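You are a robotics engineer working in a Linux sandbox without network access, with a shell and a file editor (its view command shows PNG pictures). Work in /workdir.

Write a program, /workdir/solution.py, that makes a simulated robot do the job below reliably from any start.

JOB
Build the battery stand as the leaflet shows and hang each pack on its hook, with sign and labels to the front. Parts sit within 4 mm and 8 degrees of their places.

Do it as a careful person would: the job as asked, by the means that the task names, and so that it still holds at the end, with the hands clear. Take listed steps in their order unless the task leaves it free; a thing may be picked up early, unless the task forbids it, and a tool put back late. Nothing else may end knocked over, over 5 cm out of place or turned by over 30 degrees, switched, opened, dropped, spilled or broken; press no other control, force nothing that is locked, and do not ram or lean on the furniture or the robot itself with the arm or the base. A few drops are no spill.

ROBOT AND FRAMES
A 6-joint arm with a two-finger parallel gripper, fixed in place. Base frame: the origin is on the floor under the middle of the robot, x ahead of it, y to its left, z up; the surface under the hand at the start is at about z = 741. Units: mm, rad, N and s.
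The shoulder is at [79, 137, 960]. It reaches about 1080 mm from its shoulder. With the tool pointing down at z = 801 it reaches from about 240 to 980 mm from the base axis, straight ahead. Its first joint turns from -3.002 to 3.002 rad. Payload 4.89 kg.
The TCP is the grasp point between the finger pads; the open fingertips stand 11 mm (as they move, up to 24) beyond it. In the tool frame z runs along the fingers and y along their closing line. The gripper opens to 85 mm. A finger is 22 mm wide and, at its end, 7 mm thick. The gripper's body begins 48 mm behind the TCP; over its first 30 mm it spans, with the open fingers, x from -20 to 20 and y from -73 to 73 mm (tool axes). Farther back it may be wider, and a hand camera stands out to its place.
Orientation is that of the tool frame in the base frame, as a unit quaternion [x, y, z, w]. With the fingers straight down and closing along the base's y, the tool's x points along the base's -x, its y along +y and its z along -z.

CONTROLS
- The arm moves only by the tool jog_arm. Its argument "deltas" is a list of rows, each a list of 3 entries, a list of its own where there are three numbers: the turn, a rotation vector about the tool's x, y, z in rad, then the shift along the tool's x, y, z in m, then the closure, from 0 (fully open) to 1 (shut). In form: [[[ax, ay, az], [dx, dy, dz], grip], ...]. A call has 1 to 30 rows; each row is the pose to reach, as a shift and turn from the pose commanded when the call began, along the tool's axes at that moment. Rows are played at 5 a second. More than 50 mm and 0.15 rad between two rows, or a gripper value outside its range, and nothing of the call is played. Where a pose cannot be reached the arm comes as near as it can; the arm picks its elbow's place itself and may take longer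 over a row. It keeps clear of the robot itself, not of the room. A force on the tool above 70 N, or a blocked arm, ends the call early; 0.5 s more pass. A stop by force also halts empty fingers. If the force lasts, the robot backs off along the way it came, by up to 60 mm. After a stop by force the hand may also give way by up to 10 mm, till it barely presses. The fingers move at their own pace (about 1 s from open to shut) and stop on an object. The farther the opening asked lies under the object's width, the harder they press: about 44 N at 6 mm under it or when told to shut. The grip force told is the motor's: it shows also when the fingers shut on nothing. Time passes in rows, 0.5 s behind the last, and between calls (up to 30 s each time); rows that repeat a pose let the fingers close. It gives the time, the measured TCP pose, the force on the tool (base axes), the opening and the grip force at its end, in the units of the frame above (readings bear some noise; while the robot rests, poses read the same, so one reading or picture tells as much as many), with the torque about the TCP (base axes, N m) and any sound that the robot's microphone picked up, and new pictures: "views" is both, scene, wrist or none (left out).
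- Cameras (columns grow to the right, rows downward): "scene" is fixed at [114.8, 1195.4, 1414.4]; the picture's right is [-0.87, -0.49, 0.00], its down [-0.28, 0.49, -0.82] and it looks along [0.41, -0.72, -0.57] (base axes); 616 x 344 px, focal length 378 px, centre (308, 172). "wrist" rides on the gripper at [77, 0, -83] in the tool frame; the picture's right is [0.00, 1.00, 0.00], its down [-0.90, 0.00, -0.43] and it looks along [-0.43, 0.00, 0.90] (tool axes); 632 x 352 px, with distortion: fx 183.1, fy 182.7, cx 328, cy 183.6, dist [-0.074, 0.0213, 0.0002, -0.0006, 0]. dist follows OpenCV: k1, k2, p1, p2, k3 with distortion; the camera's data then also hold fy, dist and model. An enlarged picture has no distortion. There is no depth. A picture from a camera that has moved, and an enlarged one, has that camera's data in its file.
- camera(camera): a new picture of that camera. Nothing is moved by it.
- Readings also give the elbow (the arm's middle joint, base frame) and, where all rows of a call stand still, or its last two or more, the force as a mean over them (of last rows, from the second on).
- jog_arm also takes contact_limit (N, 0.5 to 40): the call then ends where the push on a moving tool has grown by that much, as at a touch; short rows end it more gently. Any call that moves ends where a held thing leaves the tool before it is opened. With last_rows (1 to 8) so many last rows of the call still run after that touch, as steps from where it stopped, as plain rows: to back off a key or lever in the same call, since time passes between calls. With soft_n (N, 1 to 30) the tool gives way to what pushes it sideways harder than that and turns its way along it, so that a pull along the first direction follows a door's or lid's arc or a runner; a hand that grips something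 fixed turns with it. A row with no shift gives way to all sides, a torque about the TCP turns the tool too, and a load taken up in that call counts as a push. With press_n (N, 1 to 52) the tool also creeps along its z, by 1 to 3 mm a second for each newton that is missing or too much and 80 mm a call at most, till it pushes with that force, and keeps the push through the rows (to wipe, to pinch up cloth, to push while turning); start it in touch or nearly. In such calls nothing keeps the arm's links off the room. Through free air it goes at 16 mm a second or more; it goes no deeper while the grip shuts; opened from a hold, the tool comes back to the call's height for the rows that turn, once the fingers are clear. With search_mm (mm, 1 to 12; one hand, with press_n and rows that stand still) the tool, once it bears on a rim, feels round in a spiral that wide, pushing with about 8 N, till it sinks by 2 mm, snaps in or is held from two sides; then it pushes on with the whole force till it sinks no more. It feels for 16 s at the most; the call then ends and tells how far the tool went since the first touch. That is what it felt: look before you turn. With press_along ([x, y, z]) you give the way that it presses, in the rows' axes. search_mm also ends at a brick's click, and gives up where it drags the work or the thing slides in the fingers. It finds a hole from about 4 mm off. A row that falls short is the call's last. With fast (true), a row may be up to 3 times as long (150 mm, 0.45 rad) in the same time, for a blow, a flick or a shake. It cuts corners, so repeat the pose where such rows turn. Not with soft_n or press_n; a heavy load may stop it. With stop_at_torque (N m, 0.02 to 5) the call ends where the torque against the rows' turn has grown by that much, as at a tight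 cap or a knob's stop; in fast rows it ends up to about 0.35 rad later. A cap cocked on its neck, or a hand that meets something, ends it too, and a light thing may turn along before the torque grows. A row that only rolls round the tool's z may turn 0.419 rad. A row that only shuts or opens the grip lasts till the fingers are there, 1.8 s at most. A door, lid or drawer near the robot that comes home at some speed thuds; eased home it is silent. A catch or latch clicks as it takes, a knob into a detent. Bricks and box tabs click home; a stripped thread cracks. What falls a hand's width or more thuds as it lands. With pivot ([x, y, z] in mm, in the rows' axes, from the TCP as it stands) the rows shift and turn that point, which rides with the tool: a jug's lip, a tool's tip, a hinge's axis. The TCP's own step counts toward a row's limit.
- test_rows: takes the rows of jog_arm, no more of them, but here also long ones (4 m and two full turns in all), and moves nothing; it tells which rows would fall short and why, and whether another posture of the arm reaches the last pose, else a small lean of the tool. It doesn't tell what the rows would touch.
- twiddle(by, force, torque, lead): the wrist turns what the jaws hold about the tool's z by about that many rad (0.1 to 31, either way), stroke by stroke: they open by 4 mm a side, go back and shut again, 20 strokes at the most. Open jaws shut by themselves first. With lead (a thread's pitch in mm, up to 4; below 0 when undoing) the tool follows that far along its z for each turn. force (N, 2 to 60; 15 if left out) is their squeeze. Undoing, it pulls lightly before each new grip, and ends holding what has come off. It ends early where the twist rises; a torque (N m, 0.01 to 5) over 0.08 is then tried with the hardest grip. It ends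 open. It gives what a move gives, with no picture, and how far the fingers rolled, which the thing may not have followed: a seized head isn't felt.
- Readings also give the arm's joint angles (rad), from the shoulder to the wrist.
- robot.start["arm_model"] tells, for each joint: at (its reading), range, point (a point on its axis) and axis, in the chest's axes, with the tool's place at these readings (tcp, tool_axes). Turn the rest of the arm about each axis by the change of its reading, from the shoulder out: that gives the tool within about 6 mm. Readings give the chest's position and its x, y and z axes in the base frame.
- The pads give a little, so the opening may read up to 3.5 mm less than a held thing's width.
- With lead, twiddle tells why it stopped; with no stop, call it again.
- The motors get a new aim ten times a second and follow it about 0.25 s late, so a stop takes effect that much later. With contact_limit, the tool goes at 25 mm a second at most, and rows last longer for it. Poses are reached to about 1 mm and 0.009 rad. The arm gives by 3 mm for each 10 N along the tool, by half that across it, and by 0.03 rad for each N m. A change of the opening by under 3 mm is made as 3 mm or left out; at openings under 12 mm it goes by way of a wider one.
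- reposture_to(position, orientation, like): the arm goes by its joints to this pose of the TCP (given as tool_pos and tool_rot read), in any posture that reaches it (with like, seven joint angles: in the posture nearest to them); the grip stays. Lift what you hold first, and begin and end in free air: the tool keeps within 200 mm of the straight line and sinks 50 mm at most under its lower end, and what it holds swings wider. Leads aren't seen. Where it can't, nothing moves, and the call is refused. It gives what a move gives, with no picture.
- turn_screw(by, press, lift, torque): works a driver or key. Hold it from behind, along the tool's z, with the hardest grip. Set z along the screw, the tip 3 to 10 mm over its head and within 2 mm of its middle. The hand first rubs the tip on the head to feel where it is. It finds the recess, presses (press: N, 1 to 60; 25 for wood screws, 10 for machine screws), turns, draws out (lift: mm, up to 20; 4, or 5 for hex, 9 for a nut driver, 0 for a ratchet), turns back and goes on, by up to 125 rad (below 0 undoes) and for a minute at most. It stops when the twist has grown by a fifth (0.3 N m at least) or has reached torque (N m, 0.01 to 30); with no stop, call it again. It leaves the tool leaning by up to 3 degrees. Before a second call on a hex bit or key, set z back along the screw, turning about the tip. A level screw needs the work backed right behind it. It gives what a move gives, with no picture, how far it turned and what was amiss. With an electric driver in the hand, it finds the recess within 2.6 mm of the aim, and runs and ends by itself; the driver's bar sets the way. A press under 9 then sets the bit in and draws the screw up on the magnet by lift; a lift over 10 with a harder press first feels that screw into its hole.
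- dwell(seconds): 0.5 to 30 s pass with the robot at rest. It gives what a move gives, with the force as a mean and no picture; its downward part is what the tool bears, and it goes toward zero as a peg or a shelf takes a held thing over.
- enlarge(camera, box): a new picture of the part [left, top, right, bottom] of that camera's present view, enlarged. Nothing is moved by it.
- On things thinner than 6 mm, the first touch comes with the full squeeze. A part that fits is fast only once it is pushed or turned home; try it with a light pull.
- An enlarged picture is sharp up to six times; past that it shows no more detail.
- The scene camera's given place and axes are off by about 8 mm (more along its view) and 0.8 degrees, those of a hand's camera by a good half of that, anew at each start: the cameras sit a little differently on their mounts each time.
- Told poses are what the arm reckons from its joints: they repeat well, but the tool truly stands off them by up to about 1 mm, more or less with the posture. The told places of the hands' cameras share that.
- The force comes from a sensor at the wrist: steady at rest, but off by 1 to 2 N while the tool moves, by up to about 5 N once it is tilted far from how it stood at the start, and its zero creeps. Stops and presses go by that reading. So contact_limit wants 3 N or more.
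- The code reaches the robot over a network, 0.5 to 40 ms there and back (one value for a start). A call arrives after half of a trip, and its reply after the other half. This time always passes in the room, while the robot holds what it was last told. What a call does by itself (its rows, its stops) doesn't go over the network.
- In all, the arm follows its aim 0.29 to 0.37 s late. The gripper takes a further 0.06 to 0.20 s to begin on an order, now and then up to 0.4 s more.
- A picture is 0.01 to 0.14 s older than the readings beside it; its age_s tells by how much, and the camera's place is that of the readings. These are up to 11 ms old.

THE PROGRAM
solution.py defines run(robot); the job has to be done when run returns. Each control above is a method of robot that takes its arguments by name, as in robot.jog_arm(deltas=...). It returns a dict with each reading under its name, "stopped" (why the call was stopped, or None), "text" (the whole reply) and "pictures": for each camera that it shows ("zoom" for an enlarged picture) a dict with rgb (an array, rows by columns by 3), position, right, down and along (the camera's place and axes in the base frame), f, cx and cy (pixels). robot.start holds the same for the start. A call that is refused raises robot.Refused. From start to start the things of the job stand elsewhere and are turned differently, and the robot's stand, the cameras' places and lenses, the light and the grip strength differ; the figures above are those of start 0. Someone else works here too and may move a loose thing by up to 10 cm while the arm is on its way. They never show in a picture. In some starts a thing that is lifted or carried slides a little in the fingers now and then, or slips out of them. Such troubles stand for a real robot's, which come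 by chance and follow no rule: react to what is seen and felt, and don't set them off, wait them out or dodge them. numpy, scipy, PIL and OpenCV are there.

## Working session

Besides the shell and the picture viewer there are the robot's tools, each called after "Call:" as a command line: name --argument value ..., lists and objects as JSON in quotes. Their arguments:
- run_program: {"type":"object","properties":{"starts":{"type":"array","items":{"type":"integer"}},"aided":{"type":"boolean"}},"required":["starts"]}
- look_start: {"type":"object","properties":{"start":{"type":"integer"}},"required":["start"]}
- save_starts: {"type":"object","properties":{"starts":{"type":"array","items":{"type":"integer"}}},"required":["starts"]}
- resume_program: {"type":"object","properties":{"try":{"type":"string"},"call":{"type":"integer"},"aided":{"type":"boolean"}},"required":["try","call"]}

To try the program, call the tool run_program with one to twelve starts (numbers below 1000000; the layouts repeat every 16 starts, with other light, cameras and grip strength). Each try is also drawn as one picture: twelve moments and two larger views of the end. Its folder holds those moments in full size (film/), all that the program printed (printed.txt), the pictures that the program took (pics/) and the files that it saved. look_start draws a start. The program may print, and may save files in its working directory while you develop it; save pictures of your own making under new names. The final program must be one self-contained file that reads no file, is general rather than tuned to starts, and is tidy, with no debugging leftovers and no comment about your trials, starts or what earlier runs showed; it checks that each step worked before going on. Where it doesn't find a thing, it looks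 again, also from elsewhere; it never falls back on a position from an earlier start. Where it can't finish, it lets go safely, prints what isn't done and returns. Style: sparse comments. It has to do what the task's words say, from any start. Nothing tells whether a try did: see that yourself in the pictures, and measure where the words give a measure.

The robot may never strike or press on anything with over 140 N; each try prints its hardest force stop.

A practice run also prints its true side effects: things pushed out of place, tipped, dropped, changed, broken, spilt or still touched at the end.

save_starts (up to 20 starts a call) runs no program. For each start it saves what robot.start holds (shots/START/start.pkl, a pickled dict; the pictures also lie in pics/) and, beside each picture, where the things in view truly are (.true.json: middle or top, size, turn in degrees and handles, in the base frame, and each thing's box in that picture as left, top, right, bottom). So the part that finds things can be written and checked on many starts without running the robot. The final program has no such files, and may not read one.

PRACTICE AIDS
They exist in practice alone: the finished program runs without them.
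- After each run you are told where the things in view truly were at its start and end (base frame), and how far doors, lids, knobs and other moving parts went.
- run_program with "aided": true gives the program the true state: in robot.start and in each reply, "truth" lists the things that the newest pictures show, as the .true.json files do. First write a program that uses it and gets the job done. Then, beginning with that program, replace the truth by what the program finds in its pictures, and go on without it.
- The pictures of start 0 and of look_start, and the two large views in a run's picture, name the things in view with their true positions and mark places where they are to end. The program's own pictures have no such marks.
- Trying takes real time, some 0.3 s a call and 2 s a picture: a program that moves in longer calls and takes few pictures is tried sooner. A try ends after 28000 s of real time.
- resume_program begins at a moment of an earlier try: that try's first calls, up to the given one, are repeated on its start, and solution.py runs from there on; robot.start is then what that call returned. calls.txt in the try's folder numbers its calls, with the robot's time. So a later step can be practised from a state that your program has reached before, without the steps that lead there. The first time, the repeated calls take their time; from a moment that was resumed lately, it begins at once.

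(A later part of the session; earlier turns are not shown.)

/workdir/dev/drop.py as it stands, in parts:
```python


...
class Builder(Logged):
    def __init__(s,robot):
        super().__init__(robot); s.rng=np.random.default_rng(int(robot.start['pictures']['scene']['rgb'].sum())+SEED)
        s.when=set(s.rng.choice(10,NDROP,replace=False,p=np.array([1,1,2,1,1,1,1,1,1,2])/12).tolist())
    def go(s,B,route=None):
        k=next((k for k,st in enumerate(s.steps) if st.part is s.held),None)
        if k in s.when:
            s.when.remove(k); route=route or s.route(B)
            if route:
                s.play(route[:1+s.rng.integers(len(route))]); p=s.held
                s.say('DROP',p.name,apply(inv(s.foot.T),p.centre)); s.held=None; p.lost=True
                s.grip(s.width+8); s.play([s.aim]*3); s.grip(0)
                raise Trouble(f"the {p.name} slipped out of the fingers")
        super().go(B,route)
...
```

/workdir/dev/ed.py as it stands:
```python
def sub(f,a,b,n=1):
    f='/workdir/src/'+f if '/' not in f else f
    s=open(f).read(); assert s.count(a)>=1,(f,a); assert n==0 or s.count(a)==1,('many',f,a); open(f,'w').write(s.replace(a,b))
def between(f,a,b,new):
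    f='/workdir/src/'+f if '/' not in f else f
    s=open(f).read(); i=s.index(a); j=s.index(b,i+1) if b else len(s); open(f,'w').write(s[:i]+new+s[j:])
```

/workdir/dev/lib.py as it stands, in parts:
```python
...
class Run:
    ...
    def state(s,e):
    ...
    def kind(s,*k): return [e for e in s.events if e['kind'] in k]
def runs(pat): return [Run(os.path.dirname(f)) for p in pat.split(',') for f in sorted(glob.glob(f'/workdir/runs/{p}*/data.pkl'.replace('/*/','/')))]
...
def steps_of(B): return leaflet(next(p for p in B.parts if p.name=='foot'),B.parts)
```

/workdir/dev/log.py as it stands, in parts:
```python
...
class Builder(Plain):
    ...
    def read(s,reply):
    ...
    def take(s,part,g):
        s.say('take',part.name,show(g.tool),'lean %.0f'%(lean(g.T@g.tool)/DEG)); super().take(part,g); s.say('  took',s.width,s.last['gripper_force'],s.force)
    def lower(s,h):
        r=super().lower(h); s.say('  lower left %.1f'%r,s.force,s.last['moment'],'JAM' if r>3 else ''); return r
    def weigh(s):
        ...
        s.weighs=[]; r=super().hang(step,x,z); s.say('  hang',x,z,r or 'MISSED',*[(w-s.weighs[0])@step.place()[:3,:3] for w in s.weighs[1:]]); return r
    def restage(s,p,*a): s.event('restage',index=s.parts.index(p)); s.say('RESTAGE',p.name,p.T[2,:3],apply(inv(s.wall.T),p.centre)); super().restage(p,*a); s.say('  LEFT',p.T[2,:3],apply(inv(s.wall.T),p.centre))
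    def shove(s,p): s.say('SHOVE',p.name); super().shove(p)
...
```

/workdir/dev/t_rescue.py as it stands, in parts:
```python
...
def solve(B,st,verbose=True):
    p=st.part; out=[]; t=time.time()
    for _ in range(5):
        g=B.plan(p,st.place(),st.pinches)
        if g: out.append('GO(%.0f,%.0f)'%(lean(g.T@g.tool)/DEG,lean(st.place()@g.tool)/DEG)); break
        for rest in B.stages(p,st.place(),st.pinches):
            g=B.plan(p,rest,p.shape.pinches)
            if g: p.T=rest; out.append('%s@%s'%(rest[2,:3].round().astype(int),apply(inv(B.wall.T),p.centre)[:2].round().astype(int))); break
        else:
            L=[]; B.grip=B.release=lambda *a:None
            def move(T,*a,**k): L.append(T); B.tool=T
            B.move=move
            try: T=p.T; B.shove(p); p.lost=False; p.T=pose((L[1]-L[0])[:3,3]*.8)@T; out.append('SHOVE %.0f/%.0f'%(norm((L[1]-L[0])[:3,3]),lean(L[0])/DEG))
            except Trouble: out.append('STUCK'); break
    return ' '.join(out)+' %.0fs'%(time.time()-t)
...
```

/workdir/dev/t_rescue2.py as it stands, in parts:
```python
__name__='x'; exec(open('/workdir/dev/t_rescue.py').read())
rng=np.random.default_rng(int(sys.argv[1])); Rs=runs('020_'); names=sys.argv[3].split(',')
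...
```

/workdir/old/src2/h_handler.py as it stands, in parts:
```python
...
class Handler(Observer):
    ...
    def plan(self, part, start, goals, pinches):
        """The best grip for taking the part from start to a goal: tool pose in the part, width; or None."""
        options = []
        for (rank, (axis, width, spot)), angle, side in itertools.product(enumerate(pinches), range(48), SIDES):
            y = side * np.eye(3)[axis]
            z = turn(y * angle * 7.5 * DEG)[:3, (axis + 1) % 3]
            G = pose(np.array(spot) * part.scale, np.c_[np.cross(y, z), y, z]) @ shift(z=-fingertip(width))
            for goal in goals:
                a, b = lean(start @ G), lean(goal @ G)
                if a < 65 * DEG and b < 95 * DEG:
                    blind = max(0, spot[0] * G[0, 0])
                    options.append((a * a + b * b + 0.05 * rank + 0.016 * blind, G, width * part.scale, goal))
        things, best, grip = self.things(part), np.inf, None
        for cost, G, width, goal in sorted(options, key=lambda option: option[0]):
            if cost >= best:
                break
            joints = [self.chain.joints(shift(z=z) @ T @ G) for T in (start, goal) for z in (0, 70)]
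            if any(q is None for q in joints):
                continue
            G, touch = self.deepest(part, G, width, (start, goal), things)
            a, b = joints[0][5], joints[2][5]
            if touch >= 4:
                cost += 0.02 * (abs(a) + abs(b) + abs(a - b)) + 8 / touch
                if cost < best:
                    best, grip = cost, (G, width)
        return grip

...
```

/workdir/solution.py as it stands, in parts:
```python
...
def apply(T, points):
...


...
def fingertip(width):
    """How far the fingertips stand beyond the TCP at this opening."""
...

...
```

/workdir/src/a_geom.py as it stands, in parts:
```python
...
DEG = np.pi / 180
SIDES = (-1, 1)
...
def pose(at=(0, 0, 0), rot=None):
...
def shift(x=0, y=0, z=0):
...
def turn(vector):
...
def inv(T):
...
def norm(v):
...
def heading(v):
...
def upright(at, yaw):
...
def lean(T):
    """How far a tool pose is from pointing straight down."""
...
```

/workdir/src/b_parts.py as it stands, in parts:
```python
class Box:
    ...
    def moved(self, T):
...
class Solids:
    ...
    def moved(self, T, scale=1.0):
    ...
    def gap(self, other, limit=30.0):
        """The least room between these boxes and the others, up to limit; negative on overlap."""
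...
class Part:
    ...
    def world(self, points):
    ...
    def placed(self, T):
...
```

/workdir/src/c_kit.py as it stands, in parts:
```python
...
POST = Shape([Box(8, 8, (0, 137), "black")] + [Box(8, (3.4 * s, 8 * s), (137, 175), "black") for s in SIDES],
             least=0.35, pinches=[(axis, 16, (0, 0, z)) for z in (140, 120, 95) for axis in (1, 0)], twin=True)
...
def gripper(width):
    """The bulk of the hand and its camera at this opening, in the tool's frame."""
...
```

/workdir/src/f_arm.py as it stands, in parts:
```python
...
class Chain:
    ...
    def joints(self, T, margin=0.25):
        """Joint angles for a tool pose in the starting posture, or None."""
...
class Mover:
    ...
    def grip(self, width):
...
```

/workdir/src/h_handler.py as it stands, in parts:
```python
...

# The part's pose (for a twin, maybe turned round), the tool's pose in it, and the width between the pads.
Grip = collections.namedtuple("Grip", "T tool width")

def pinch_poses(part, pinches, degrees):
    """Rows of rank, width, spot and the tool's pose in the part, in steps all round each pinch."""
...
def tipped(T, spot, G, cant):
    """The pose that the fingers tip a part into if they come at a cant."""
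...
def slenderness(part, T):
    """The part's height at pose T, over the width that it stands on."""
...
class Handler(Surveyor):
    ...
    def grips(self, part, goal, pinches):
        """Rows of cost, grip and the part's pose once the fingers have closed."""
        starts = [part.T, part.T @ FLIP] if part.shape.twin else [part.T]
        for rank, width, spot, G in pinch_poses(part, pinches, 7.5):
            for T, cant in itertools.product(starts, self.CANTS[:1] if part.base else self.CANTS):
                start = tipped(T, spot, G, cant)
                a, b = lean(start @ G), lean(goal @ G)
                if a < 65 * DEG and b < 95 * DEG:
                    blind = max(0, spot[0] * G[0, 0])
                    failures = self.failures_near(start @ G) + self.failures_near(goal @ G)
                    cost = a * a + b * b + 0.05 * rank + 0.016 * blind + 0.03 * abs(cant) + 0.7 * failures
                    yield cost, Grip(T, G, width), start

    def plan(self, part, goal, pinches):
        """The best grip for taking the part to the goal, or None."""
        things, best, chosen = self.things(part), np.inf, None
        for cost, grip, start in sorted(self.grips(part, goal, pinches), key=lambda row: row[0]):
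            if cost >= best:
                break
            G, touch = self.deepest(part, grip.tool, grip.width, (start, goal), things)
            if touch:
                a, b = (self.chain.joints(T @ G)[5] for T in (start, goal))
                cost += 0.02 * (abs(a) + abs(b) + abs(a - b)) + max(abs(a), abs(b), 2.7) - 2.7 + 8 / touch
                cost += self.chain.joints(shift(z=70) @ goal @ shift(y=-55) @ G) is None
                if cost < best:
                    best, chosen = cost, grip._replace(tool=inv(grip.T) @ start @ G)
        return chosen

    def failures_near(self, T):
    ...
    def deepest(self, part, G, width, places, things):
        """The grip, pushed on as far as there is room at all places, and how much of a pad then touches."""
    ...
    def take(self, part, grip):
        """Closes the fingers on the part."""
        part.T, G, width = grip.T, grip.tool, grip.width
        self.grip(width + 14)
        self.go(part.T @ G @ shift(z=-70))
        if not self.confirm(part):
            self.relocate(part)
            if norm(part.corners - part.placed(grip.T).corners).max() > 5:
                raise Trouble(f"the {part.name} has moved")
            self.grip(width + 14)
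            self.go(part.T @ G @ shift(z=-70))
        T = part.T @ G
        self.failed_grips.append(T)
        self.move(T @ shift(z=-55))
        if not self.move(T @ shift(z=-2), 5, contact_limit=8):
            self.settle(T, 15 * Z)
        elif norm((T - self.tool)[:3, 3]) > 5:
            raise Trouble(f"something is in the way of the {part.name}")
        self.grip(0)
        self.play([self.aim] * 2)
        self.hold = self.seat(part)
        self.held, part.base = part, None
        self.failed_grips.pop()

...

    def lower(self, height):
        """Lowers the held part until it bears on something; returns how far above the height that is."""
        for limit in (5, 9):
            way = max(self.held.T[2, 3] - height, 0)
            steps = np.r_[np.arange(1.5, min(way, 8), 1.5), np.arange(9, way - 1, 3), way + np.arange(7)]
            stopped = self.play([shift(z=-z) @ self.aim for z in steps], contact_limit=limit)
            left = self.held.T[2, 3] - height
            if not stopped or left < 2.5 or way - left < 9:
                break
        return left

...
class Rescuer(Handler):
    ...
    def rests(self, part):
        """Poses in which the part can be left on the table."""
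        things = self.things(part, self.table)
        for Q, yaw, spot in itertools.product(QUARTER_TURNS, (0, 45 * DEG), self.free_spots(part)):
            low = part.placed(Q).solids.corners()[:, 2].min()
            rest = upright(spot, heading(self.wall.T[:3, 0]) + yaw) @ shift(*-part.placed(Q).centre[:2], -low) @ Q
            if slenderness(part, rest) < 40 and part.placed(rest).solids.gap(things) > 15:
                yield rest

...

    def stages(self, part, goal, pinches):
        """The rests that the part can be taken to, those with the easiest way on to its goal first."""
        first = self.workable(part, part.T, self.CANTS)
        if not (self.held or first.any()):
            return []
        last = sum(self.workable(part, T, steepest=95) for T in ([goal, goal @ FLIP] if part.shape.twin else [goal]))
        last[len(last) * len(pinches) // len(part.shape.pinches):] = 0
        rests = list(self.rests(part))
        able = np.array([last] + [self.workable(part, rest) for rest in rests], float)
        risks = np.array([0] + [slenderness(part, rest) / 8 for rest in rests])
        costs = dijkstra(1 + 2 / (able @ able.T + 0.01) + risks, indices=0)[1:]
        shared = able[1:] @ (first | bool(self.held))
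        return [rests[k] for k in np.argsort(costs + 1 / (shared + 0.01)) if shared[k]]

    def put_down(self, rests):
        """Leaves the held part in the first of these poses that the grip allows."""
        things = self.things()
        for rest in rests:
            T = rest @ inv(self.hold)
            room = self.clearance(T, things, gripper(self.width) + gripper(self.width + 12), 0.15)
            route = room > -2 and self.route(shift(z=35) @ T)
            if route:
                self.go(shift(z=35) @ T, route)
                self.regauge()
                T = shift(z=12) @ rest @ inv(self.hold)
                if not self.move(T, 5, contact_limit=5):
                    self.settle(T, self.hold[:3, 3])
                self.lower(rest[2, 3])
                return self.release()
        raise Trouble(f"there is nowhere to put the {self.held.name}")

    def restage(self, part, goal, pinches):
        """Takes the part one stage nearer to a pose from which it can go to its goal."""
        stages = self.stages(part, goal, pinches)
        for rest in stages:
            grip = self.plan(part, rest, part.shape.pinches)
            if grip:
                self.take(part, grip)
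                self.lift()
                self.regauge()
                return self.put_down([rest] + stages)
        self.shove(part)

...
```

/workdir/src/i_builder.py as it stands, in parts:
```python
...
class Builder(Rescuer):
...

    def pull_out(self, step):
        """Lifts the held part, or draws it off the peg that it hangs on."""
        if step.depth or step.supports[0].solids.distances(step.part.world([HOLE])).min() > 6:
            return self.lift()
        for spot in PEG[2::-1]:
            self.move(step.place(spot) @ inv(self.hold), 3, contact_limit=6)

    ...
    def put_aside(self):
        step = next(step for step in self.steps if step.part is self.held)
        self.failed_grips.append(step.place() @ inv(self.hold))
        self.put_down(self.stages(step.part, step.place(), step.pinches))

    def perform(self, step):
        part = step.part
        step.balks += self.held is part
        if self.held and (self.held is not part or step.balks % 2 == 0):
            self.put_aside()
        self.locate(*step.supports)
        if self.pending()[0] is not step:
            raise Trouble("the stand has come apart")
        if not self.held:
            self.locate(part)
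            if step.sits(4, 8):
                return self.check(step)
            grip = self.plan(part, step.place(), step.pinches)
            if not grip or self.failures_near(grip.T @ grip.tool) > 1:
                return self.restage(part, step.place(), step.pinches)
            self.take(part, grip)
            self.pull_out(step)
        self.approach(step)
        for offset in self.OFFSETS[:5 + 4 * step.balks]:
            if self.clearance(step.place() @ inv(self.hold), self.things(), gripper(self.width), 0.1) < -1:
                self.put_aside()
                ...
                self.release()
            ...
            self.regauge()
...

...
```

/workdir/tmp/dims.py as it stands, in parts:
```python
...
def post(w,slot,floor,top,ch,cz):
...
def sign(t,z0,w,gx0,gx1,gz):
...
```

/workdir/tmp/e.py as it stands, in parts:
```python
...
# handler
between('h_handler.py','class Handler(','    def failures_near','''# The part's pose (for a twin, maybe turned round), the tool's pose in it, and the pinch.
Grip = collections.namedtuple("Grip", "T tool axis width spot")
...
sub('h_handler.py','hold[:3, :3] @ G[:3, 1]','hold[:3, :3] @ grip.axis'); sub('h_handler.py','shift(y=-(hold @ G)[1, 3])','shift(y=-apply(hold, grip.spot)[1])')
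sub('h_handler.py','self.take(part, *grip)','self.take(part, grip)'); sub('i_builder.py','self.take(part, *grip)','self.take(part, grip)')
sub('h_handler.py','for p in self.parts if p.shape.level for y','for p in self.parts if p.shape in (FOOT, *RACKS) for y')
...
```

```bash
cd /workdir && export OMP_NUM_THREADS=1 && python3 - <<'E'
exec(open('/workdir/dev/ed.py').read())
H='h_handler.py'
sub(H,'''the tool's pose in it, and the width between the pads.
Grip = collections.namedtuple("Grip", "T tool width")''','''the tool's pose in it, and the opening to come with.
Grip = collections.namedtuple("Grip", "T tool opening")''')
sub(H,'yield cost, Grip(T, G, width), start','yield cost, T, start, G, width')
sub(H,'''"""Rows of cost, grip and the part's pose once the fingers have closed."""''','''"""Rows of cost, the part's poses before and after the fingers close, the tool's pose in it, and width."""''')
sub(H,'for cost, grip, start in sorted(','for cost, T, start, G, width in sorted(')
sub(H,'self.deepest(part, grip.tool, grip.width, (start, goal), things)','self.deepest(part, G, width, (start, goal), things)')
sub(H,'a, b = (self.chain.joints(T @ G)[5] for T in (start, goal))','a, b = (self.chain.joints(U @ G)[5] for U in (start, goal))')
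sub(H,'grip._replace(tool=inv(grip.T) @ start @ G)\n        return chosen\n','''Grip(T, inv(T) @ start @ G, width + 14)
        return chosen

    def scoop(self, part, T, goal):
        """A grip from the top edge of a part that lies flat at pose T, which tips that edge up; or None."""
        things, body = self.things(part), part.placed(T).solids
        poses = [row for row in pinch_poses(part, part.shape.pinches[:1], 90) if row[3][2, 2] < -0.9]
        poses.sort(key=lambda row: -(T @ row[3])[2, 0])
        for cant, (_, width, spot, G) in itertools.product((10, 20, 30, 38), poses):
            start = tipped(T, spot, np.eye(4), -cant * np.sign(T[2, 1]))
            while part.placed(start).solids.gap(things) < 0:
                start = shift(z=0.5) @ start
            G, touch = self.deepest(part, G, width, (start, goal), things)
            for opening in width + np.arange(14, 60, 6) if touch else ():
                if all(gripper(opening).moved(start @ G @ shift(z=-z)).gap(things + body) > 2.5 for z in (0, 35, 70)):
                    return Grip(T, inv(T) @ start @ G, opening)
        return None
''')
sub(H,'''        part.T, G, width = grip.T, grip.tool, grip.width
        self.grip(width + 14)''','''        part.T, G = grip.T, grip.tool
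        self.grip(grip.opening)''')
sub(H,'''            self.grip(width + 14)''','''            self.grip(grip.opening)''')
sub(H,'def lower(self, height):','def lower(self, height, beyond=7):')
sub(H,'way + np.arange(7)]','way + np.arange(beyond)]')
sub(H,'self.lower(rest[2, 3])','self.lower(rest[2, 3], 25)')
sub(H,'slenderness(part, rest) < 40','slenderness(part, rest) < 12')
between(H,'    def stages','        first = self.workable','''    def bridges(self, step):
        """Poses in which the part lies flat across its two posts and can be scooped up."""
        part, solids = step.part, step.part.shape.solids
        balance = np.average(solids.centres, axis=0, weights=solids.halves.prod(axis=1)) * part.scale
        a, b = (post.world((0, 0, POST.size[2] + 3)) for post in step.supports)
        rests = [upright((a + b) / 2, heading(way * (b - a))) @ turn(X * face * np.pi / 2) @ pose(-balance)
                 for way, face in itertools.product(SIDES, SIDES)]
        scoops = [(rest, self.scoop(part, rest, step.place())) for rest in rests]
        return [rest for rest, _ in sorted(filter(lambda row: row[1], scoops), key=lambda row: row[1].opening)]

    def stages(self, step):
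        """The rests that the part can be taken to, those with the easiest way on to its goal first."""
        part, goal = step.part, step.place()
''')
sub(H,'len(last) * len(pinches)','len(last) * len(step.pinches)')
sub(H,'''        return [rests[k] for k in np.argsort(costs + 1 / (shared + 0.01)) if shared[k]]''','''        bridges = self.bridges(step) if len(step.supports) == 2 else []
        return bridges + [rests[k] for k in np.argsort(costs + 1 / (shared + 0.01)) if shared[k]]''')
sub(H,'def restage(self, part, goal, pinches):','def restage(self, step):')
sub(H,'stages = self.stages(part, goal, pinches)','part, stages = step.part, self.stages(step)')
I='i_builder.py'
sub(I,'''        step = next(step for step in self.steps if step.part is self.held)
''','''        step = self.step_of(self.held)
''')
sub(I,'self.stages(step.part, step.place(), step.pinches)','self.stages(step)')
sub(I,'self.restage(part, step.place(), step.pinches)','self.restage(step)')
sub(I,'grip = self.plan(part, step.place(), step.pinches)\n','grip = self.plan(part, step.place(), step.pinches) or self.scoop(part, part.T, step.place())\n')
sub(I,'''    def pull_out(self, step):''','''    def step_of(self, part):
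        return next(step for step in self.steps if step.part is part)

    def leads(self, part):
        """A part that was lost near its place may have fallen into it."""
        home = part.placed(self.step_of(part).place())
        if norm((home.centre - part.centre)[:2]) < 40:
            yield home
        yield from super().leads(part)

    def pull_out(self, step):''')
L='/workdir/dev/log.py'
sub(L,"def restage(s,p,*a): s.event","def restage(s,st): p=st.part; s.event")
sub(L,"super().restage(p,*a)","super().restage(st)")
sub(L,"def lower(s,h):\n        r=super().lower(h)","def lower(s,*h):\n        r=super().lower(*h)")
sub(L,"'lean %.0f'%(lean(g.T@g.tool)/DEG))","'lean %.0f'%(lean(g.T@g.tool)/DEG),'open %.0f'%g.opening)")
T='/workdir/dev/t_rescue.py'
sub(T,"B.stages(p,st.place(),st.pinches)","B.stages(st)")
sub(T,"g=B.plan(p,st.place(),st.pinches)\n","g=B.plan(p,st.place(),st.pinches) or B.scoop(p,p.T,st.place())\n")
sub(T,"'GO(%.0f,%.0f)'%(lean(g.T@g.tool)/DEG,lean(st.place()@g.tool)/DEG)","'GO(%.0f,%.0f,w%.0f)'%(lean(g.T@g.tool)/DEG,lean(st.place()@g.tool)/DEG,g.opening)")
E
cat > dev/t_bridge.py <<'E'
exec(open('/workdir/dev/lib.py').read())
for R in runs(sys.argv[1]):
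    for name in ('bar','sign'):
        es=[e for e in R.kind('regauge') if name in e['parts'][e['index']][0]]
        if not es: continue
        B=R.state(es[0]); p=B.held; B.held=None; st=[s for s in steps_of(B) if s.part is p][0]; t=time.time()
        print(R.name,name,[(int(r[2,1].round()),int(lean(r@g.tool)/DEG),int(g.opening),int(np.sign((r@g.tool)[2,0]))) for r in B.bridges(st) for g in [B.scoop(p,r,st.place())]],'%.1f'%(time.time()-t))
E
python3 dev/t_bridge.py 020_ & python3 dev/t_bridge.py 021_ > /tmp/o2; wait; cat /tmp/o2
```

```text
020/0 bar [(-1, 70, 31, -1), (1, 70, 31, -1)] 0.2
020/0 sign [(-1, 52, 55, -1), (1, 51, 55, -1)] 0.5
020/1 bar [(1, 80, 19, -1), (-1, 80, 19, -1)] 0.2
020/1 sign [(1, 80, 25, -1), (-1, 80, 25, -1)] 0.2
020/11 bar [(-1, 80, 19, -1), (1, 80, 19, -1), (1, 59, 37, -1), (-1, 59, 37, -1)] 0.2
020/11 sign [(-1, 70, 37, -1), (1, 70, 37, -1), (1, 59, 49, -1), (-1, 59, 49, -1)] 0.4
020/13 bar [(-1, 70, 31, -1), (1, 70, 31, -1), (1, 59, 37, -1), (-1, 60, 37, -1)] 0.2
020/13 sign [(-1, 70, 37, -1), (1, 70, 37, -1), (1, 59, 49, -1), (-1, 60, 49, -1)] 0.3
020/2 bar [(-1, 70, 31, -1), (1, 70, 31, -1)] 0.2
020/2 sign [(-1, 70, 37, -1), (1, 70, 37, -1)] 0.3
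020/27 bar [(-1, 80, 19, -1), (1, 80, 19, -1), (1, 59, 37, -1), (-1, 59, 37, -1)] 0.2
020/27 sign [(-1, 80, 25, -1), (1, 80, 25, -1), (1, 59, 49, -1), (-1, 59, 49, -1)] 0.3
020/3 bar [(-1, 70, 31, -1), (1, 70, 31, -1)] 0.2
020/3 sign [(-1, 70, 37, -1), (1, 70, 37, -1)] 0.3
020/5 bar [(1, 80, 19, -1), (-1, 80, 19, -1), (-1, 59, 37, -1), (1, 59, 37, -1)] 0.2
020/5 sign [(1, 80, 25, -1), (-1, 80, 25, -1), (-1, 52, 55, -1), (1, 51, 55, -1)] 0.4
020/6 bar [(-1, 80, 19, -1), (1, 80, 19, -1), (1, 60, 37, -1), (-1, 59, 37, -1)] 0.2
020/6 sign [(-1, 70, 37, -1), (1, 70, 37, -1), (1, 59, 49, -1), (-1, 59, 49, -1)] 0.3
020/7 bar [(-1, 59, 37, -1), (1, 59, 37, -1), (-1, 59, 37, -1), (1, 59, 37, -1)] 0.3
020/7 sign [(1, 59, 49, -1), (-1, 59, 49, -1), (-1, 51, 55, -1), (1, 51, 55, -1)] 0.5
020/8 bar [(1, 70, 31, -1), (-1, 70, 31, -1), (-1, 59, 37, -1), (1, 59, 37, -1)] 0.2
020/8 sign [(1, 70, 37, -1), (-1, 70, 37, -1), (-1, 51, 55, -1), (1, 51, 55, -1)] 0.4
020/9 bar [(-1, 51, 37, -1), (1, 51, 37, -1), (-1, 51, 37, -1), (1, 51, 37, -1)] 0.4
020/9 sign [(-1, 51, 55, -1), (1, 51, 55, -1), (-1, 51, 55, -1), (1, 51, 55, -1)] 0.5
021/46 bar [(1, 80, 19, -1), (-1, 80, 19, -1), (-1, 70, 31, -1), (1, 70, 31, -1)] 0.2
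021/46 sign [(1, 80, 31, -1), (-1, 80, 31, -1), (-1, 70, 37, -1), (1, 70, 37, -1)] 0.3
021/48 bar [(-1, 70, 31, -1), (1, 70, 31, -1)] 0.2
021/49 bar [(1, 80, 19, -1), (-1, 80, 19, -1)] 0.2
021/50 bar [(-1, 70, 31, -1), (1, 70, 31, -1)] 0.2
021/51 bar [(-1, 70, 31, -1), (1, 70, 31, -1)] 0.2
021/51 sign [(-1, 70, 37, -1), (1, 70, 37, -1)] 0.3
021/52 bar [(1, 80, 19, -1), (-1, 80, 19, -1)] 0.2
021/53 bar [(1, 80, 19, -1), (-1, 80, 19, -1), (-1, 59, 37, -1), (1, 59, 37, -1)] 0.2
021/54 bar [(-1, 80, 25, -1), (1, 80, 25, -1), (1, 59, 37, -1), (-1, 59, 37, -1)] 0.1
021/54 sign [(-1, 70, 37, -1), (1, 70, 37, -1), (1, 60, 49, -1), (-1, 59, 49, -1)] 0.3
021/55 bar [(-1, 60, 37, -1), (1, 60, 37, -1), (-1, 59, 37, -1), (1, 59, 37, -1)] 0.3
021/55 sign [(1, 59, 49, -1), (-1, 59, 49, -1), (-1, 51, 55, -1), (1, 51, 55, -1)] 0.5
021/56 bar [(1, 70, 31, -1), (-1, 70, 31, -1), (-1, 59, 37, -1), (1, 59, 37, -1)] 0.2
021/56 sign [(1, 70, 37, -1), (-1, 70, 37, -1), (-1, 51, 55, -1), (1, 51, 55, -1)] 0.4
021/58 bar [(1, 59, 37, -1), (-1, 59, 37, -1)] 0.3
021/58 sign [(1, 51, 55, -1), (-1, 51, 55, -1)] 0.4
```

```bash
cd /workdir && export OMP_NUM_THREADS=1 && python3 - <<'E'
exec(open('/workdir/dev/ed.py').read())
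H='h_handler.py'
between(H,'    def scoop','    def failures_near','''    def scoop(self, part, T, goal):
        """A grip on a thin part that lies flat at pose T, which tips its top edge up; or None."""
        things = self.things(part)
        poses = pinch_poses(part, part.shape.pinches[:1], 180)
        for cant, (_, width, spot, G) in itertools.product((10, 20, 30, 38), poses):
            if width > 8 or abs(T[2, 1]) < 0.8 or G[2, 2] > 0:
                continue
            start = tipped(T, spot, np.eye(4), -cant * np.sign(T[2, 1]))
            while part.placed(start).solids.gap(things) < 0:
                start = shift(z=0.5) @ start
            G, touch = self.deepest(part, G, width, (start, goal), things)
            edge = apply(inv(start @ G) @ T, np.r_[spot[:2], part.shape.size[2] * part.scale])
            opening = 2 * abs(edge[1]) + width + 10
            if (touch and opening < 80 and edge[2] < fingertip(opening) - 8
                    and all(gripper(opening).moved(start @ G @ shift(z=-z)).gap(things) > 2 for z in (0, 35, 70))):
                return Grip(T, inv(T) @ start @ G, opening)
        return None

''')
E
python3 dev/t_bridge.py 020_ | cut -c1-100 | awk 'NR%2==0 || NR<8'
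sed -i 's/p=np.array(\[1,1,2,1,1,1,1,1,1,2\])\/12/p=np.array(W)\/sum(W)/; s/^SEED.*/SEED=1; NDROP=2; W=[.01,.01,9,.01,.01,.01,.01,.01,.01,9]/; s/route\[:1+s.rng.integers(len(route))\]/route[:1+s.rng.integers(int(len(route)*.85))]/' dev/drop.py; cat src/*.py dev/log.py dev/drop.py > solution.py && python3 -c "import solution"
```

```text
020/0 bar [(1, 70, 31, -1), (-1, 70, 31, -1)] 0.2
020/0 sign [(-1, 52, 59, -1), (1, 51, 59, -1)] 0.4
020/1 bar [(1, 80, 24, -1), (-1, 80, 24, -1)] 0.2
020/1 sign [(1, 80, 29, -1), (-1, 80, 29, -1)] 0.2
020/11 bar [(-1, 80, 24, -1), (1, 80, 24, -1), (1, 59, 38, -1), (-1, 59, 38, -1)] 0.1
020/11 sign [(-1, 80, 28, -1), (1, 80, 28, -1), (1, 59, 50, -1), (-1, 59, 50, -1)] 0.2
020/13 bar [(1, 70, 32, -1), (-1, 70, 32, -1), (1, 59, 39, -1), (-1, 60, 39, -1)] 0.2
020/13 sign [(1, 70, 39, -1), (-1, 70, 39, -1), (1, 59, 50, -1), (-1, 60, 50, -1)] 0.3
020/2 sign [(-1, 70, 41, -1), (1, 70, 41, -1)] 0.3
020/27 sign [(-1, 80, 27, -1), (1, 80, 27, -1), (1, 59, 50, -1), (-1, 59, 50, -1)] 0.2
020/3 sign [(1, 70, 40, -1), (-1, 70, 40, -1)] 0.3
020/5 sign [(1, 80, 28, -1), (-1, 80, 28, -1), (1, 51, 59, -1), (-1, 52, 59, -1)] 0.3
020/6 sign [(-1, 80, 29, -1), (1, 80, 29, -1), (1, 59, 52, -1), (-1, 59, 52, -1)] 0.2
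020/7 sign [(1, 59, 49, -1), (-1, 59, 49, -1), (-1, 51, 58, -1), (1, 51, 58, -1)] 0.5
020/8 sign [(-1, 70, 39, -1), (1, 70, 39, -1), (-1, 51, 58, -1), (1, 51, 58, -1)] 0.4
020/9 sign [(1, 51, 58, -1), (-1, 51, 58, -1), (-1, 51, 58, -1), (1, 51, 58, -1)] 0.5
```

Call:
run_program --starts '[12,13,14,15,16,17,18,19,20,23,25,26]' --aided true

```text
start 12: the program ran to its end; ended at 1243 s after 761 calls; force stops 0; side effects: none; picture: runs/024_start12/film.png
truly, at the start (base frame, mm): stand foot middle [542.0, 322.0, 761.0], turned 83.0 degrees; forked post middle [654.0, 649.0, 832.0], turned -91.0 degrees; forked post middle [653.0, 549.0, 832.0], turned -91.0 degrees; cross bar middle [532.0, 601.0, 758.0], turned -91.0 degrees; header sign middle [594.0, 600.0, 778.0], turned -91.0 degrees; display hook middle [546.0, 89.0, 772.0], turned -86.0 degrees; battery pack middle [647.0, 17.0, 790.0], turned -86.0 degrees; display hook middle [551.0, 11.0, 772.0], turned -86.0 degrees; battery pack middle [652.0, -61.0, 790.0], turned -86.0 degrees; display hook middle [556.0, -67.0, 772.0], turned -86.0 degrees; battery pack middle [642.0, 95.0, 790.0], turned -86.0 degrees; hook and battery board middle [592.0, 14.0, 757.0], turned -86.0 degrees
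truly, at the end (base frame, mm): stand foot middle [542.0, 322.0, 761.0], turned 83.0 degrees; forked post middle [502.0, 226.0, 836.0], turned -97.0 degrees; forked post middle [526.0, 425.0, 836.0], turned -97.0 degrees; cross bar middle [515.0, 326.0, 899.0], turned -97.0 degrees; header sign middle [516.0, 325.0, 941.0], turned 83.0 degrees; display hook middle [534.0, 265.0, 899.0], turned 83.0 degrees; battery pack middle [539.0, 265.0, 855.0], turned 84.0 degrees; display hook middle [541.0, 323.0, 899.0], turned 83.0 degrees; battery pack middle [546.0, 322.0, 855.0], turned 84.0 degrees; display hook middle [548.0, 380.0, 899.0], turned 83.0 degrees; battery pack middle [554.0, 380.0, 855.0], turned 82.0 degrees; hook and battery board middle [592.0, 14.0, 757.0], turned -86.0 degrees

start 13: the simulator could not run this start; take another

start 14: the program ran to its end; ended at 1002 s after 668 calls; force stops 0; side effects: none; picture: runs/024_start14/film.png
truly, at the start (base frame, mm): stand foot middle [553.0, 426.0, 766.0], turned 26.0 degrees; forked post middle [577.0, 785.0, 832.0], turned -87.0 degrees; forked post middle [582.0, 692.0, 832.0], turned -87.0 degrees; cross bar middle [466.0, 732.0, 763.0], turned -87.0 degrees; header sign middle [524.0, 735.0, 782.0], turned -87.0 degrees; display hook middle [514.0, 251.0, 776.0], turned -87.0 degrees; battery pack middle [608.0, 184.0, 793.0], turned -87.0 degrees; display hook middle [518.0, 178.0, 776.0], turned -87.0 degrees; battery pack middle [612.0, 111.0, 793.0], turned -87.0 degrees; display hook middle [522.0, 105.0, 776.0], turned -87.0 degrees; battery pack middle [604.0, 257.0, 793.0], turned -87.0 degrees; frame parts board middle [524.0, 735.0, 759.0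], turned -87.0 degrees
truly, at the end (base frame, mm): stand foot middle [553.0, 426.0, 766.0], turned 26.0 degrees; forked post middle [457.0, 410.0, 836.0], turned -154.0 degrees; forked post middle [626.0, 491.0, 836.0], turned -154.0 degrees; cross bar middle [542.0, 450.0, 895.0], turned -154.0 degrees; header sign middle [543.0, 449.0, 934.0], turned 26.0 degrees; display hook middle [504.0, 404.0, 895.0], turned 26.0 degrees; battery pack middle [505.0, 400.0, 853.0], turned 26.0 degrees; display hook middle [553.0, 427.0, 895.0], turned 26.0 degrees; battery pack middle [555.0, 423.0, 853.0], turned 26.0 degrees; display hook middle [602.0, 451.0, 895.0], turned 26.0 degrees; battery pack middle [603.0, 447.0, 853.0], turned 26.0 degrees; hook and battery board middle [557.0, 181.0, 762.0], turned -87.0 degrees

start 15: the program ran to its end; ended at 1012 s after 688 calls; force stops 0; side effects: none; picture: runs/024_start15/film.png
truly, at the start (base frame, mm): stand foot middle [436.0, 507.0, 765.0], turned 167.0 degrees; forked post middle [545.0, 809.0, 834.0], turned -84.0 degrees; forked post middle [555.0, 712.0, 834.0], turned -84.0 degrees; cross bar middle [432.0, 748.0, 761.0], turned -84.0 degrees; header sign middle [492.0, 755.0, 781.0], turned -84.0 degrees; display hook middle [509.0, 276.0, 775.0], turned -92.0 degrees; battery pack middle [600.0, 197.0, 793.0], turned -92.0 degrees; display hook middle [507.0, 200.0, 775.0], turned -92.0 degrees; battery pack middle [598.0, 121.0, 793.0], turned -92.0 degrees; display hook middle [504.0, 124.0, 775.0], turned -92.0 degrees; battery pack middle [603.0, 273.0, 793.0], turned -92.0 degrees; hook and battery board middle [547.0, 199.0, 761.0], turned -92.0 degrees
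truly, at the end (base frame, mm): stand foot middle [436.0, 507.0, 765.0], turned 167.0 degrees; forked post middle [525.0, 457.0, 838.0], turned 167.0 degrees; forked post middle [335.0, 502.0, 838.0], turned 167.0 degrees; cross bar middle [430.0, 481.0, 899.0], turned 167.0 degrees; header sign middle [430.0, 482.0, 940.0], turned 167.0 degrees; display hook middle [491.0, 493.0, 899.0], turned 167.0 degrees; battery pack middle [492.0, 497.0, 856.0], turned 167.0 degrees; display hook middle [435.0, 506.0, 899.0], turned 167.0 degrees; battery pack middle [436.0, 510.0, 856.0], turned 167.0 degrees; display hook middle [380.0, 519.0, 899.0], turned 167.0 degrees; battery pack middle [381.0, 523.0, 856.0], turned 167.0 degrees

start 16: the program ran to its end; ended at 1019 s after 687 calls; force stops 0; side effects: none; picture: runs/024_start16/film.png
truly, at the start (base frame, mm): stand foot middle [438.0, 508.0, 764.0], turned 0.0 degrees; forked post middle [546.0, 773.0, 831.0], turned -91.0 degrees; forked post middle [545.0, 679.0, 831.0], turned -91.0 degrees; cross bar middle [431.0, 728.0, 761.0], turned -91.0 degrees; header sign middle [489.0, 727.0, 780.0], turned -91.0 degrees; display hook middle [485.0, 250.0, 774.0], turned -86.0 degrees; battery pack middle [581.0, 184.0, 792.0], turned -86.0 degrees; display hook middle [491.0, 177.0, 774.0], turned -86.0 degrees; battery pack middle [587.0, 110.0, 792.0], turned -86.0 degrees; display hook middle [496.0, 103.0, 774.0], turned -86.0 degrees; battery pack middle [576.0, 257.0, 792.0], turned -86.0 degrees; hook and battery board middle [529.0, 180.0, 760.0], turned -86.0 degrees
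truly, at the end (base frame, mm): stand foot middle [438.0, 508.0, 764.0], turned 0.0 degrees; forked post middle [344.0, 536.0, 835.0], turned 180.0 degrees; forked post middle [533.0, 535.0, 835.0], turned 180.0 degrees; cross bar middle [439.0, 535.0, 894.0], turned 180.0 degrees; header sign middle [439.0, 533.0, 934.0], turned 0.0 degrees; display hook middle [383.0, 510.0, 894.0], turned 0.0 degrees; battery pack middle [383.0, 506.0, 852.0], turned -1.0 degrees; display hook middle [438.0, 510.0, 894.0], turned 0.0 degrees; battery pack middle [437.0, 506.0, 852.0], turned 0.0 degrees; display hook middle [493.0, 510.0, 894.0], turned 0.0 degrees; battery pack middle [492.0, 506.0, 852.0], turned 0.0 degrees; hook and battery board middle [529.0, 180.0, 760.0], turned -86.0 degrees

start 17: the program ran to its end; ended at 936 s after 650 calls; force stops 0; side effects: none; picture: runs/024_start17/film.png
truly, at the start (base frame, mm): stand foot middle [496.0, 434.0, 760.0], turned -50.0 degrees; forked post middle [671.0, 748.0, 828.0], turned -101.0 degrees; forked post middle [652.0, 652.0, 828.0], turned -101.0 degrees; cross bar middle [545.0, 723.0, 756.0], turned -101.0 degrees; header sign middle [604.0, 711.0, 776.0], turned -101.0 degrees; display hook middle [540.0, 246.0, 770.0], turned -94.0 degrees; battery pack middle [629.0, 165.0, 788.0], turned -94.0 degrees; display hook middle [535.0, 170.0, 770.0], turned -94.0 degrees; battery pack middle [624.0, 89.0, 788.0], turned -94.0 degrees; display hook middle [530.0, 94.0, 770.0], turned -94.0 degrees; battery pack middle [633.0, 240.0, 788.0], turned -94.0 degrees
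truly, at the end (base frame, mm): stand foot middle [496.0, 434.0, 760.0], turned -50.0 degrees; forked post middle [580.0, 377.0, 832.0], turned -50.0 degrees; forked post middle [456.0, 527.0, 832.0], turned -50.0 degrees; cross bar middle [517.0, 451.0, 894.0], turned -50.0 degrees; header sign middle [516.0, 450.0, 935.0], turned -50.0 degrees; display hook middle [462.0, 477.0, 894.0], turned -50.0 degrees; battery pack middle [458.0, 474.0, 851.0], turned -50.0 degrees; display hook middle [498.0, 434.0, 894.0], turned -50.0 degrees; battery pack middle [494.0, 431.0, 851.0], turned -51.0 degrees; display hook middle [533.0, 391.0, 894.0], turned -50.0 degrees; battery pack middle [529.0, 388.0, 850.0], turned -51.0 degrees

start 18: the program ran to its end; ended at 1273 s after 785 calls; force stops 0; side effects: none; picture: runs/024_start18/film.png
truly, at the start (base frame, mm): stand foot middle [546.0, 248.0, 756.0], turned 132.0 degrees; forked post middle [690.0, 582.0, 826.0], turned -98.0 degrees; forked post middle [677.0, 484.0, 826.0], turned -98.0 degrees; cross bar middle [588.0, 397.0, 745.0], turned 175.0 degrees; header sign middle [625.0, 541.0, 773.0], turned -98.0 degrees; display hook middle [534.0, 35.0, 767.0], turned -88.0 degrees; battery pack middle [630.0, -39.0, 785.0], turned -88.0 degrees; display hook middle [536.0, -42.0, 767.0], turned -88.0 degrees; battery pack middle [632.0, -116.0, 785.0], turned -88.0 degrees; display hook middle [538.0, -118.0, 767.0], turned -88.0 degrees; battery pack middle [628.0, 38.0, 785.0], turned -88.0 degrees; hook and battery board middle [576.0, -41.0, 752.0], turned -88.0 degrees
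truly, at the end (base frame, mm): stand foot middle [546.0, 248.0, 756.0], turned 132.0 degrees; forked post middle [590.0, 155.0, 830.0], turned 132.0 degrees; forked post middle [459.0, 302.0, 830.0], turned -48.0 degrees; cross bar middle [524.0, 229.0, 892.0], turned 132.0 degrees; header sign middle [526.0, 229.0, 933.0], turned -48.0 degrees; display hook middle [581.0, 205.0, 892.0], turned 132.0 degrees; battery pack middle [585.0, 208.0, 849.0], turned 133.0 degrees; display hook middle [544.0, 246.0, 892.0], turned 132.0 degrees; battery pack middle [547.0, 249.0, 849.0], turned 132.0 degrees; display hook middle [506.0, 289.0, 892.0], turned 132.0 degrees; battery pack middle [509.0, 292.0, 849.0], turned 132.0 degrees; hook and battery board middle [576.0, -41.0, 752.0], turned -89.0 degrees

start 19: the program ran to its end; ended at 988 s after 646 calls; force stops 0; side effects: none; picture: runs/024_start19/film.png
truly, at the start (base frame, mm): stand foot middle [565.0, 221.0, 754.0], turned 129.0 degrees; forked post middle [432.0, 561.0, 822.0], turned -47.0 degrees; forked post middle [498.0, 490.0, 822.0], turned -47.0 degrees; cross bar middle [379.0, 446.0, 751.0], turned -47.0 degrees; header sign middle [423.0, 486.0, 771.0], turned -47.0 degrees; display hook middle [731.0, 104.0, 765.0], turned -47.0 degrees; battery pack middle [850.0, 112.0, 782.0], turned -47.0 degrees; display hook middle [782.0, 49.0, 765.0], turned -47.0 degrees; battery pack middle [901.0, 57.0, 782.0], turned -47.0 degrees; display hook middle [833.0, -6.0, 765.0], turned -47.0 degrees; battery pack middle [799.0, 167.0, 782.0], turned -47.0 degrees; hook and battery board middle [811.0, 76.0, 751.0], turned -47.0 degrees
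truly, at the end (base frame, mm): stand foot middle [565.0, 221.0, 754.0], turned 129.0 degrees; forked post middle [604.0, 129.0, 826.0], turned -51.0 degrees; forked post middle [482.0, 277.0, 826.0], turned -51.0 degrees; cross bar middle [544.0, 204.0, 887.0], turned -51.0 degrees; header sign middle [545.0, 205.0, 928.0], turned 129.0 degrees; display hook middle [599.0, 176.0, 887.0], turned 129.0 degrees; battery pack middle [603.0, 179.0, 844.0], turned 129.0 degrees; display hook middle [564.0, 220.0, 887.0], turned 129.0 degrees; battery pack middle [567.0, 223.0, 844.0], turned 129.0 degrees; display hook middle [529.0, 262.0, 887.0], turned 129.0 degrees; battery pack middle [533.0, 265.0, 844.0], turned 129.0 degrees; hook and battery board middle [811.0, 76.0, 751.0], turned -47.0 degrees

start 20: the program ran to its end; ended at 876 s after 604 calls; force stops 0; side effects: none; picture: runs/024_start20/film.png
truly, at the start (base frame, mm): stand foot middle [412.0, 454.0, 766.0], turned -58.0 degrees; forked post middle [262.0, 787.0, 836.0], turned -47.0 degrees; forked post middle [330.0, 714.0, 836.0], turned -47.0 degrees; cross bar middle [207.0, 668.0, 762.0], turned -47.0 degrees; header sign middle [252.0, 710.0, 783.0], turned -47.0 degrees; display hook middle [594.0, 304.0, 776.0], turned -44.0 degrees; battery pack middle [716.0, 319.0, 795.0], turned -44.0 degrees; display hook middle [650.0, 250.0, 776.0], turned -44.0 degrees; battery pack middle [772.0, 265.0, 795.0], turned -44.0 degrees; display hook middle [705.0, 196.0, 776.0], turned -44.0 degrees; battery pack middle [660.0, 373.0, 795.0], turned -44.0 degrees; hook and battery board middle [678.0, 280.0, 762.0], turned -44.0 degrees
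truly, at the end (base frame, mm): stand foot middle [412.0, 454.0, 766.0], turned -58.0 degrees; forked post middle [490.0, 385.0, 840.0], turned -58.0 degrees; forked post middle [384.0, 553.0, 840.0], turned -58.0 degrees; cross bar middle [437.0, 469.0, 903.0], turned -58.0 degrees; header sign middle [436.0, 468.0, 945.0], turned -58.0 degrees; display hook middle [383.0, 504.0, 903.0], turned -58.0 degrees; battery pack middle [380.0, 502.0, 859.0], turned -57.0 degrees; display hook middle [414.0, 455.0, 903.0], turned -58.0 degrees; battery pack middle [411.0, 453.0, 859.0], turned -58.0 degrees; display hook middle [445.0, 407.0, 903.0], turned -58.0 degrees; battery pack middle [441.0, 405.0, 859.0], turned -58.0 degrees; frame parts board middle [252.0, 710.0, 759.0], turned -47.0 degrees

start 23: the program ran to its end; ended at 1767 s after 1078 calls; force stops 0; side effects: none; picture: runs/024_start23/film.png
truly, at the start (base frame, mm): stand foot middle [603.0, 443.0, 754.0], turned 20.0 degrees; forked post middle [669.0, 737.0, 819.0], turned -87.0 degrees; forked post middle [674.0, 645.0, 819.0], turned -87.0 degrees; cross bar middle [559.0, 685.0, 750.0], turned -87.0 degrees; header sign middle [616.0, 688.0, 769.0], turned -87.0 degrees; display hook middle [586.0, 200.0, 764.0], turned -88.0 degrees; battery pack middle [678.0, 132.0, 781.0], turned -88.0 degrees; display hook middle [589.0, 128.0, 764.0], turned -88.0 degrees; battery pack middle [681.0, 59.0, 781.0], turned -88.0 degrees; display hook middle [592.0, 56.0, 764.0], turned -88.0 degrees; battery pack middle [675.0, 204.0, 781.0], turned -88.0 degrees
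truly, at the end (base frame, mm): stand foot middle [603.0, 443.0, 754.0], turned 20.0 degrees; forked post middle [506.0, 437.0, 823.0], turned 20.0 degrees; forked post middle [681.0, 499.0, 823.0], turned -160.0 degrees; cross bar middle [594.0, 467.0, 881.0], turned 20.0 degrees; header sign middle [597.0, 461.0, 907.0], turned -160.0 degrees; display hook middle [552.0, 426.0, 882.0], turned 20.0 degrees; battery pack middle [554.0, 421.0, 840.0], turned 19.0 degrees; display hook middle [602.0, 444.0, 882.0], turned 20.0 degrees; battery pack middle [603.0, 441.0, 840.0], turned 19.0 degrees; display hook middle [653.0, 462.0, 882.0], turned 20.0 degrees; battery pack middle [654.0, 458.0, 840.0], turned 20.0 degrees; hook and battery board middle [627.0, 130.0, 750.0], turned -88.0 degrees

start 25: the program ran to its end; ended at 4332 s after 2128 calls; force stops 0; side effects: none; picture: runs/024_start25/film.png
truly, at the start (base frame, mm): stand foot middle [470.0, -357.0, 770.0], turned -122.0 degrees; forked post middle [788.0, -197.0, 836.0], turned -134.0 degrees; forked post middle [723.0, -264.0, 836.0], turned -134.0 degrees; cross bar middle [673.0, -152.0, 767.0], turned -134.0 degrees; header sign middle [715.0, -192.0, 786.0], turned -134.0 degrees; display hook middle [341.0, -505.0, 780.0], turned -136.0 degrees; battery pack middle [351.0, -620.0, 797.0], turned -136.0 degrees; display hook middle [288.0, -556.0, 780.0], turned -136.0 degrees; battery pack middle [299.0, -671.0, 797.0], turned -136.0 degrees; display hook middle [236.0, -607.0, 780.0], turned -136.0 degrees; battery pack middle [403.0, -569.0, 797.0], turned -136.0 degrees; frame parts board middle [715.0, -192.0, 763.0], turned -134.0 degrees
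truly, at the end (base frame, mm): stand foot middle [470.0, -357.0, 770.0], turned -122.0 degrees; forked post middle [444.0, -451.0, 840.0], turned -123.0 degrees; forked post middle [543.0, -292.0, 840.0], turned -122.0 degrees; cross bar middle [487.0, -381.0, 915.0], turned -123.0 degrees; header sign middle [497.0, -375.0, 938.0], turned -122.0 degrees; display hook middle [494.0, -324.0, 926.0], turned -123.0 degrees; battery pack middle [415.0, -247.0, 754.0], turned -113.0 degrees; display hook middle [466.0, -369.0, 916.0], turned -123.0 degrees; battery pack middle [461.0, -364.0, 874.0], turned -126.0 degrees; display hook middle [437.0, -413.0, 906.0], turned -122.0 degrees; battery pack middle [434.0, -410.0, 864.0], turned -119.0 degrees; hook and battery board middle [315.0, -584.0, 766.0], turned -136.0 degrees

start 26: the program ran to its end; ended at 1356 s after 910 calls; force stops 1, the hardest at 227 N; side effects: none; picture: runs/024_start26/film.png
truly, at the start (base frame, mm): stand foot middle [483.0, 360.0, 773.0], turned -41.0 degrees; forked post middle [542.0, 703.0, 840.0], turned -94.0 degrees; forked post middle [536.0, 608.0, 840.0], turned -94.0 degrees; cross bar middle [423.0, 663.0, 769.0], turned -94.0 degrees; header sign middle [482.0, 659.0, 789.0], turned -94.0 degrees; display hook middle [489.0, 167.0, 783.0], turned -92.0 degrees; battery pack middle [579.0, 90.0, 800.0], turned -92.0 degrees; display hook middle [487.0, 93.0, 783.0], turned -92.0 degrees; battery pack middle [577.0, 16.0, 800.0], turned -92.0 degrees; display hook middle [485.0, 18.0, 783.0], turned -92.0 degrees; battery pack middle [581.0, 164.0, 800.0], turned -92.0 degrees; frame parts board middle [482.0, 659.0, 766.0], turned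 -94.0 degrees; hook and battery board middle [527.0, 91.0, 769.0], turned -92.0 degrees
truly, at the end (base frame, mm): stand foot middle [483.0, 360.0, 773.0], turned -41.0 degrees; forked post middle [574.0, 318.0, 844.0], turned 139.0 degrees; forked post middle [430.0, 443.0, 844.0], turned -41.0 degrees; cross bar middle [501.0, 380.0, 904.0], turned 139.0 degrees; header sign middle [501.0, 379.0, 944.0], turned -41.0 degrees; display hook middle [443.0, 397.0, 904.0], turned -41.0 degrees; battery pack middle [440.0, 395.0, 862.0], turned -41.0 degrees; display hook middle [484.0, 361.0, 904.0], turned -41.0 degrees; battery pack middle [482.0, 359.0, 862.0], turned -42.0 degrees; display hook middle [526.0, 325.0, 904.0], turned -41.0 degrees; battery pack middle [524.0, 322.0, 862.0], turned -41.0 degrees; hook and battery board middle [527.0, 91.0, 769.0], turned -92.0 degrees
```

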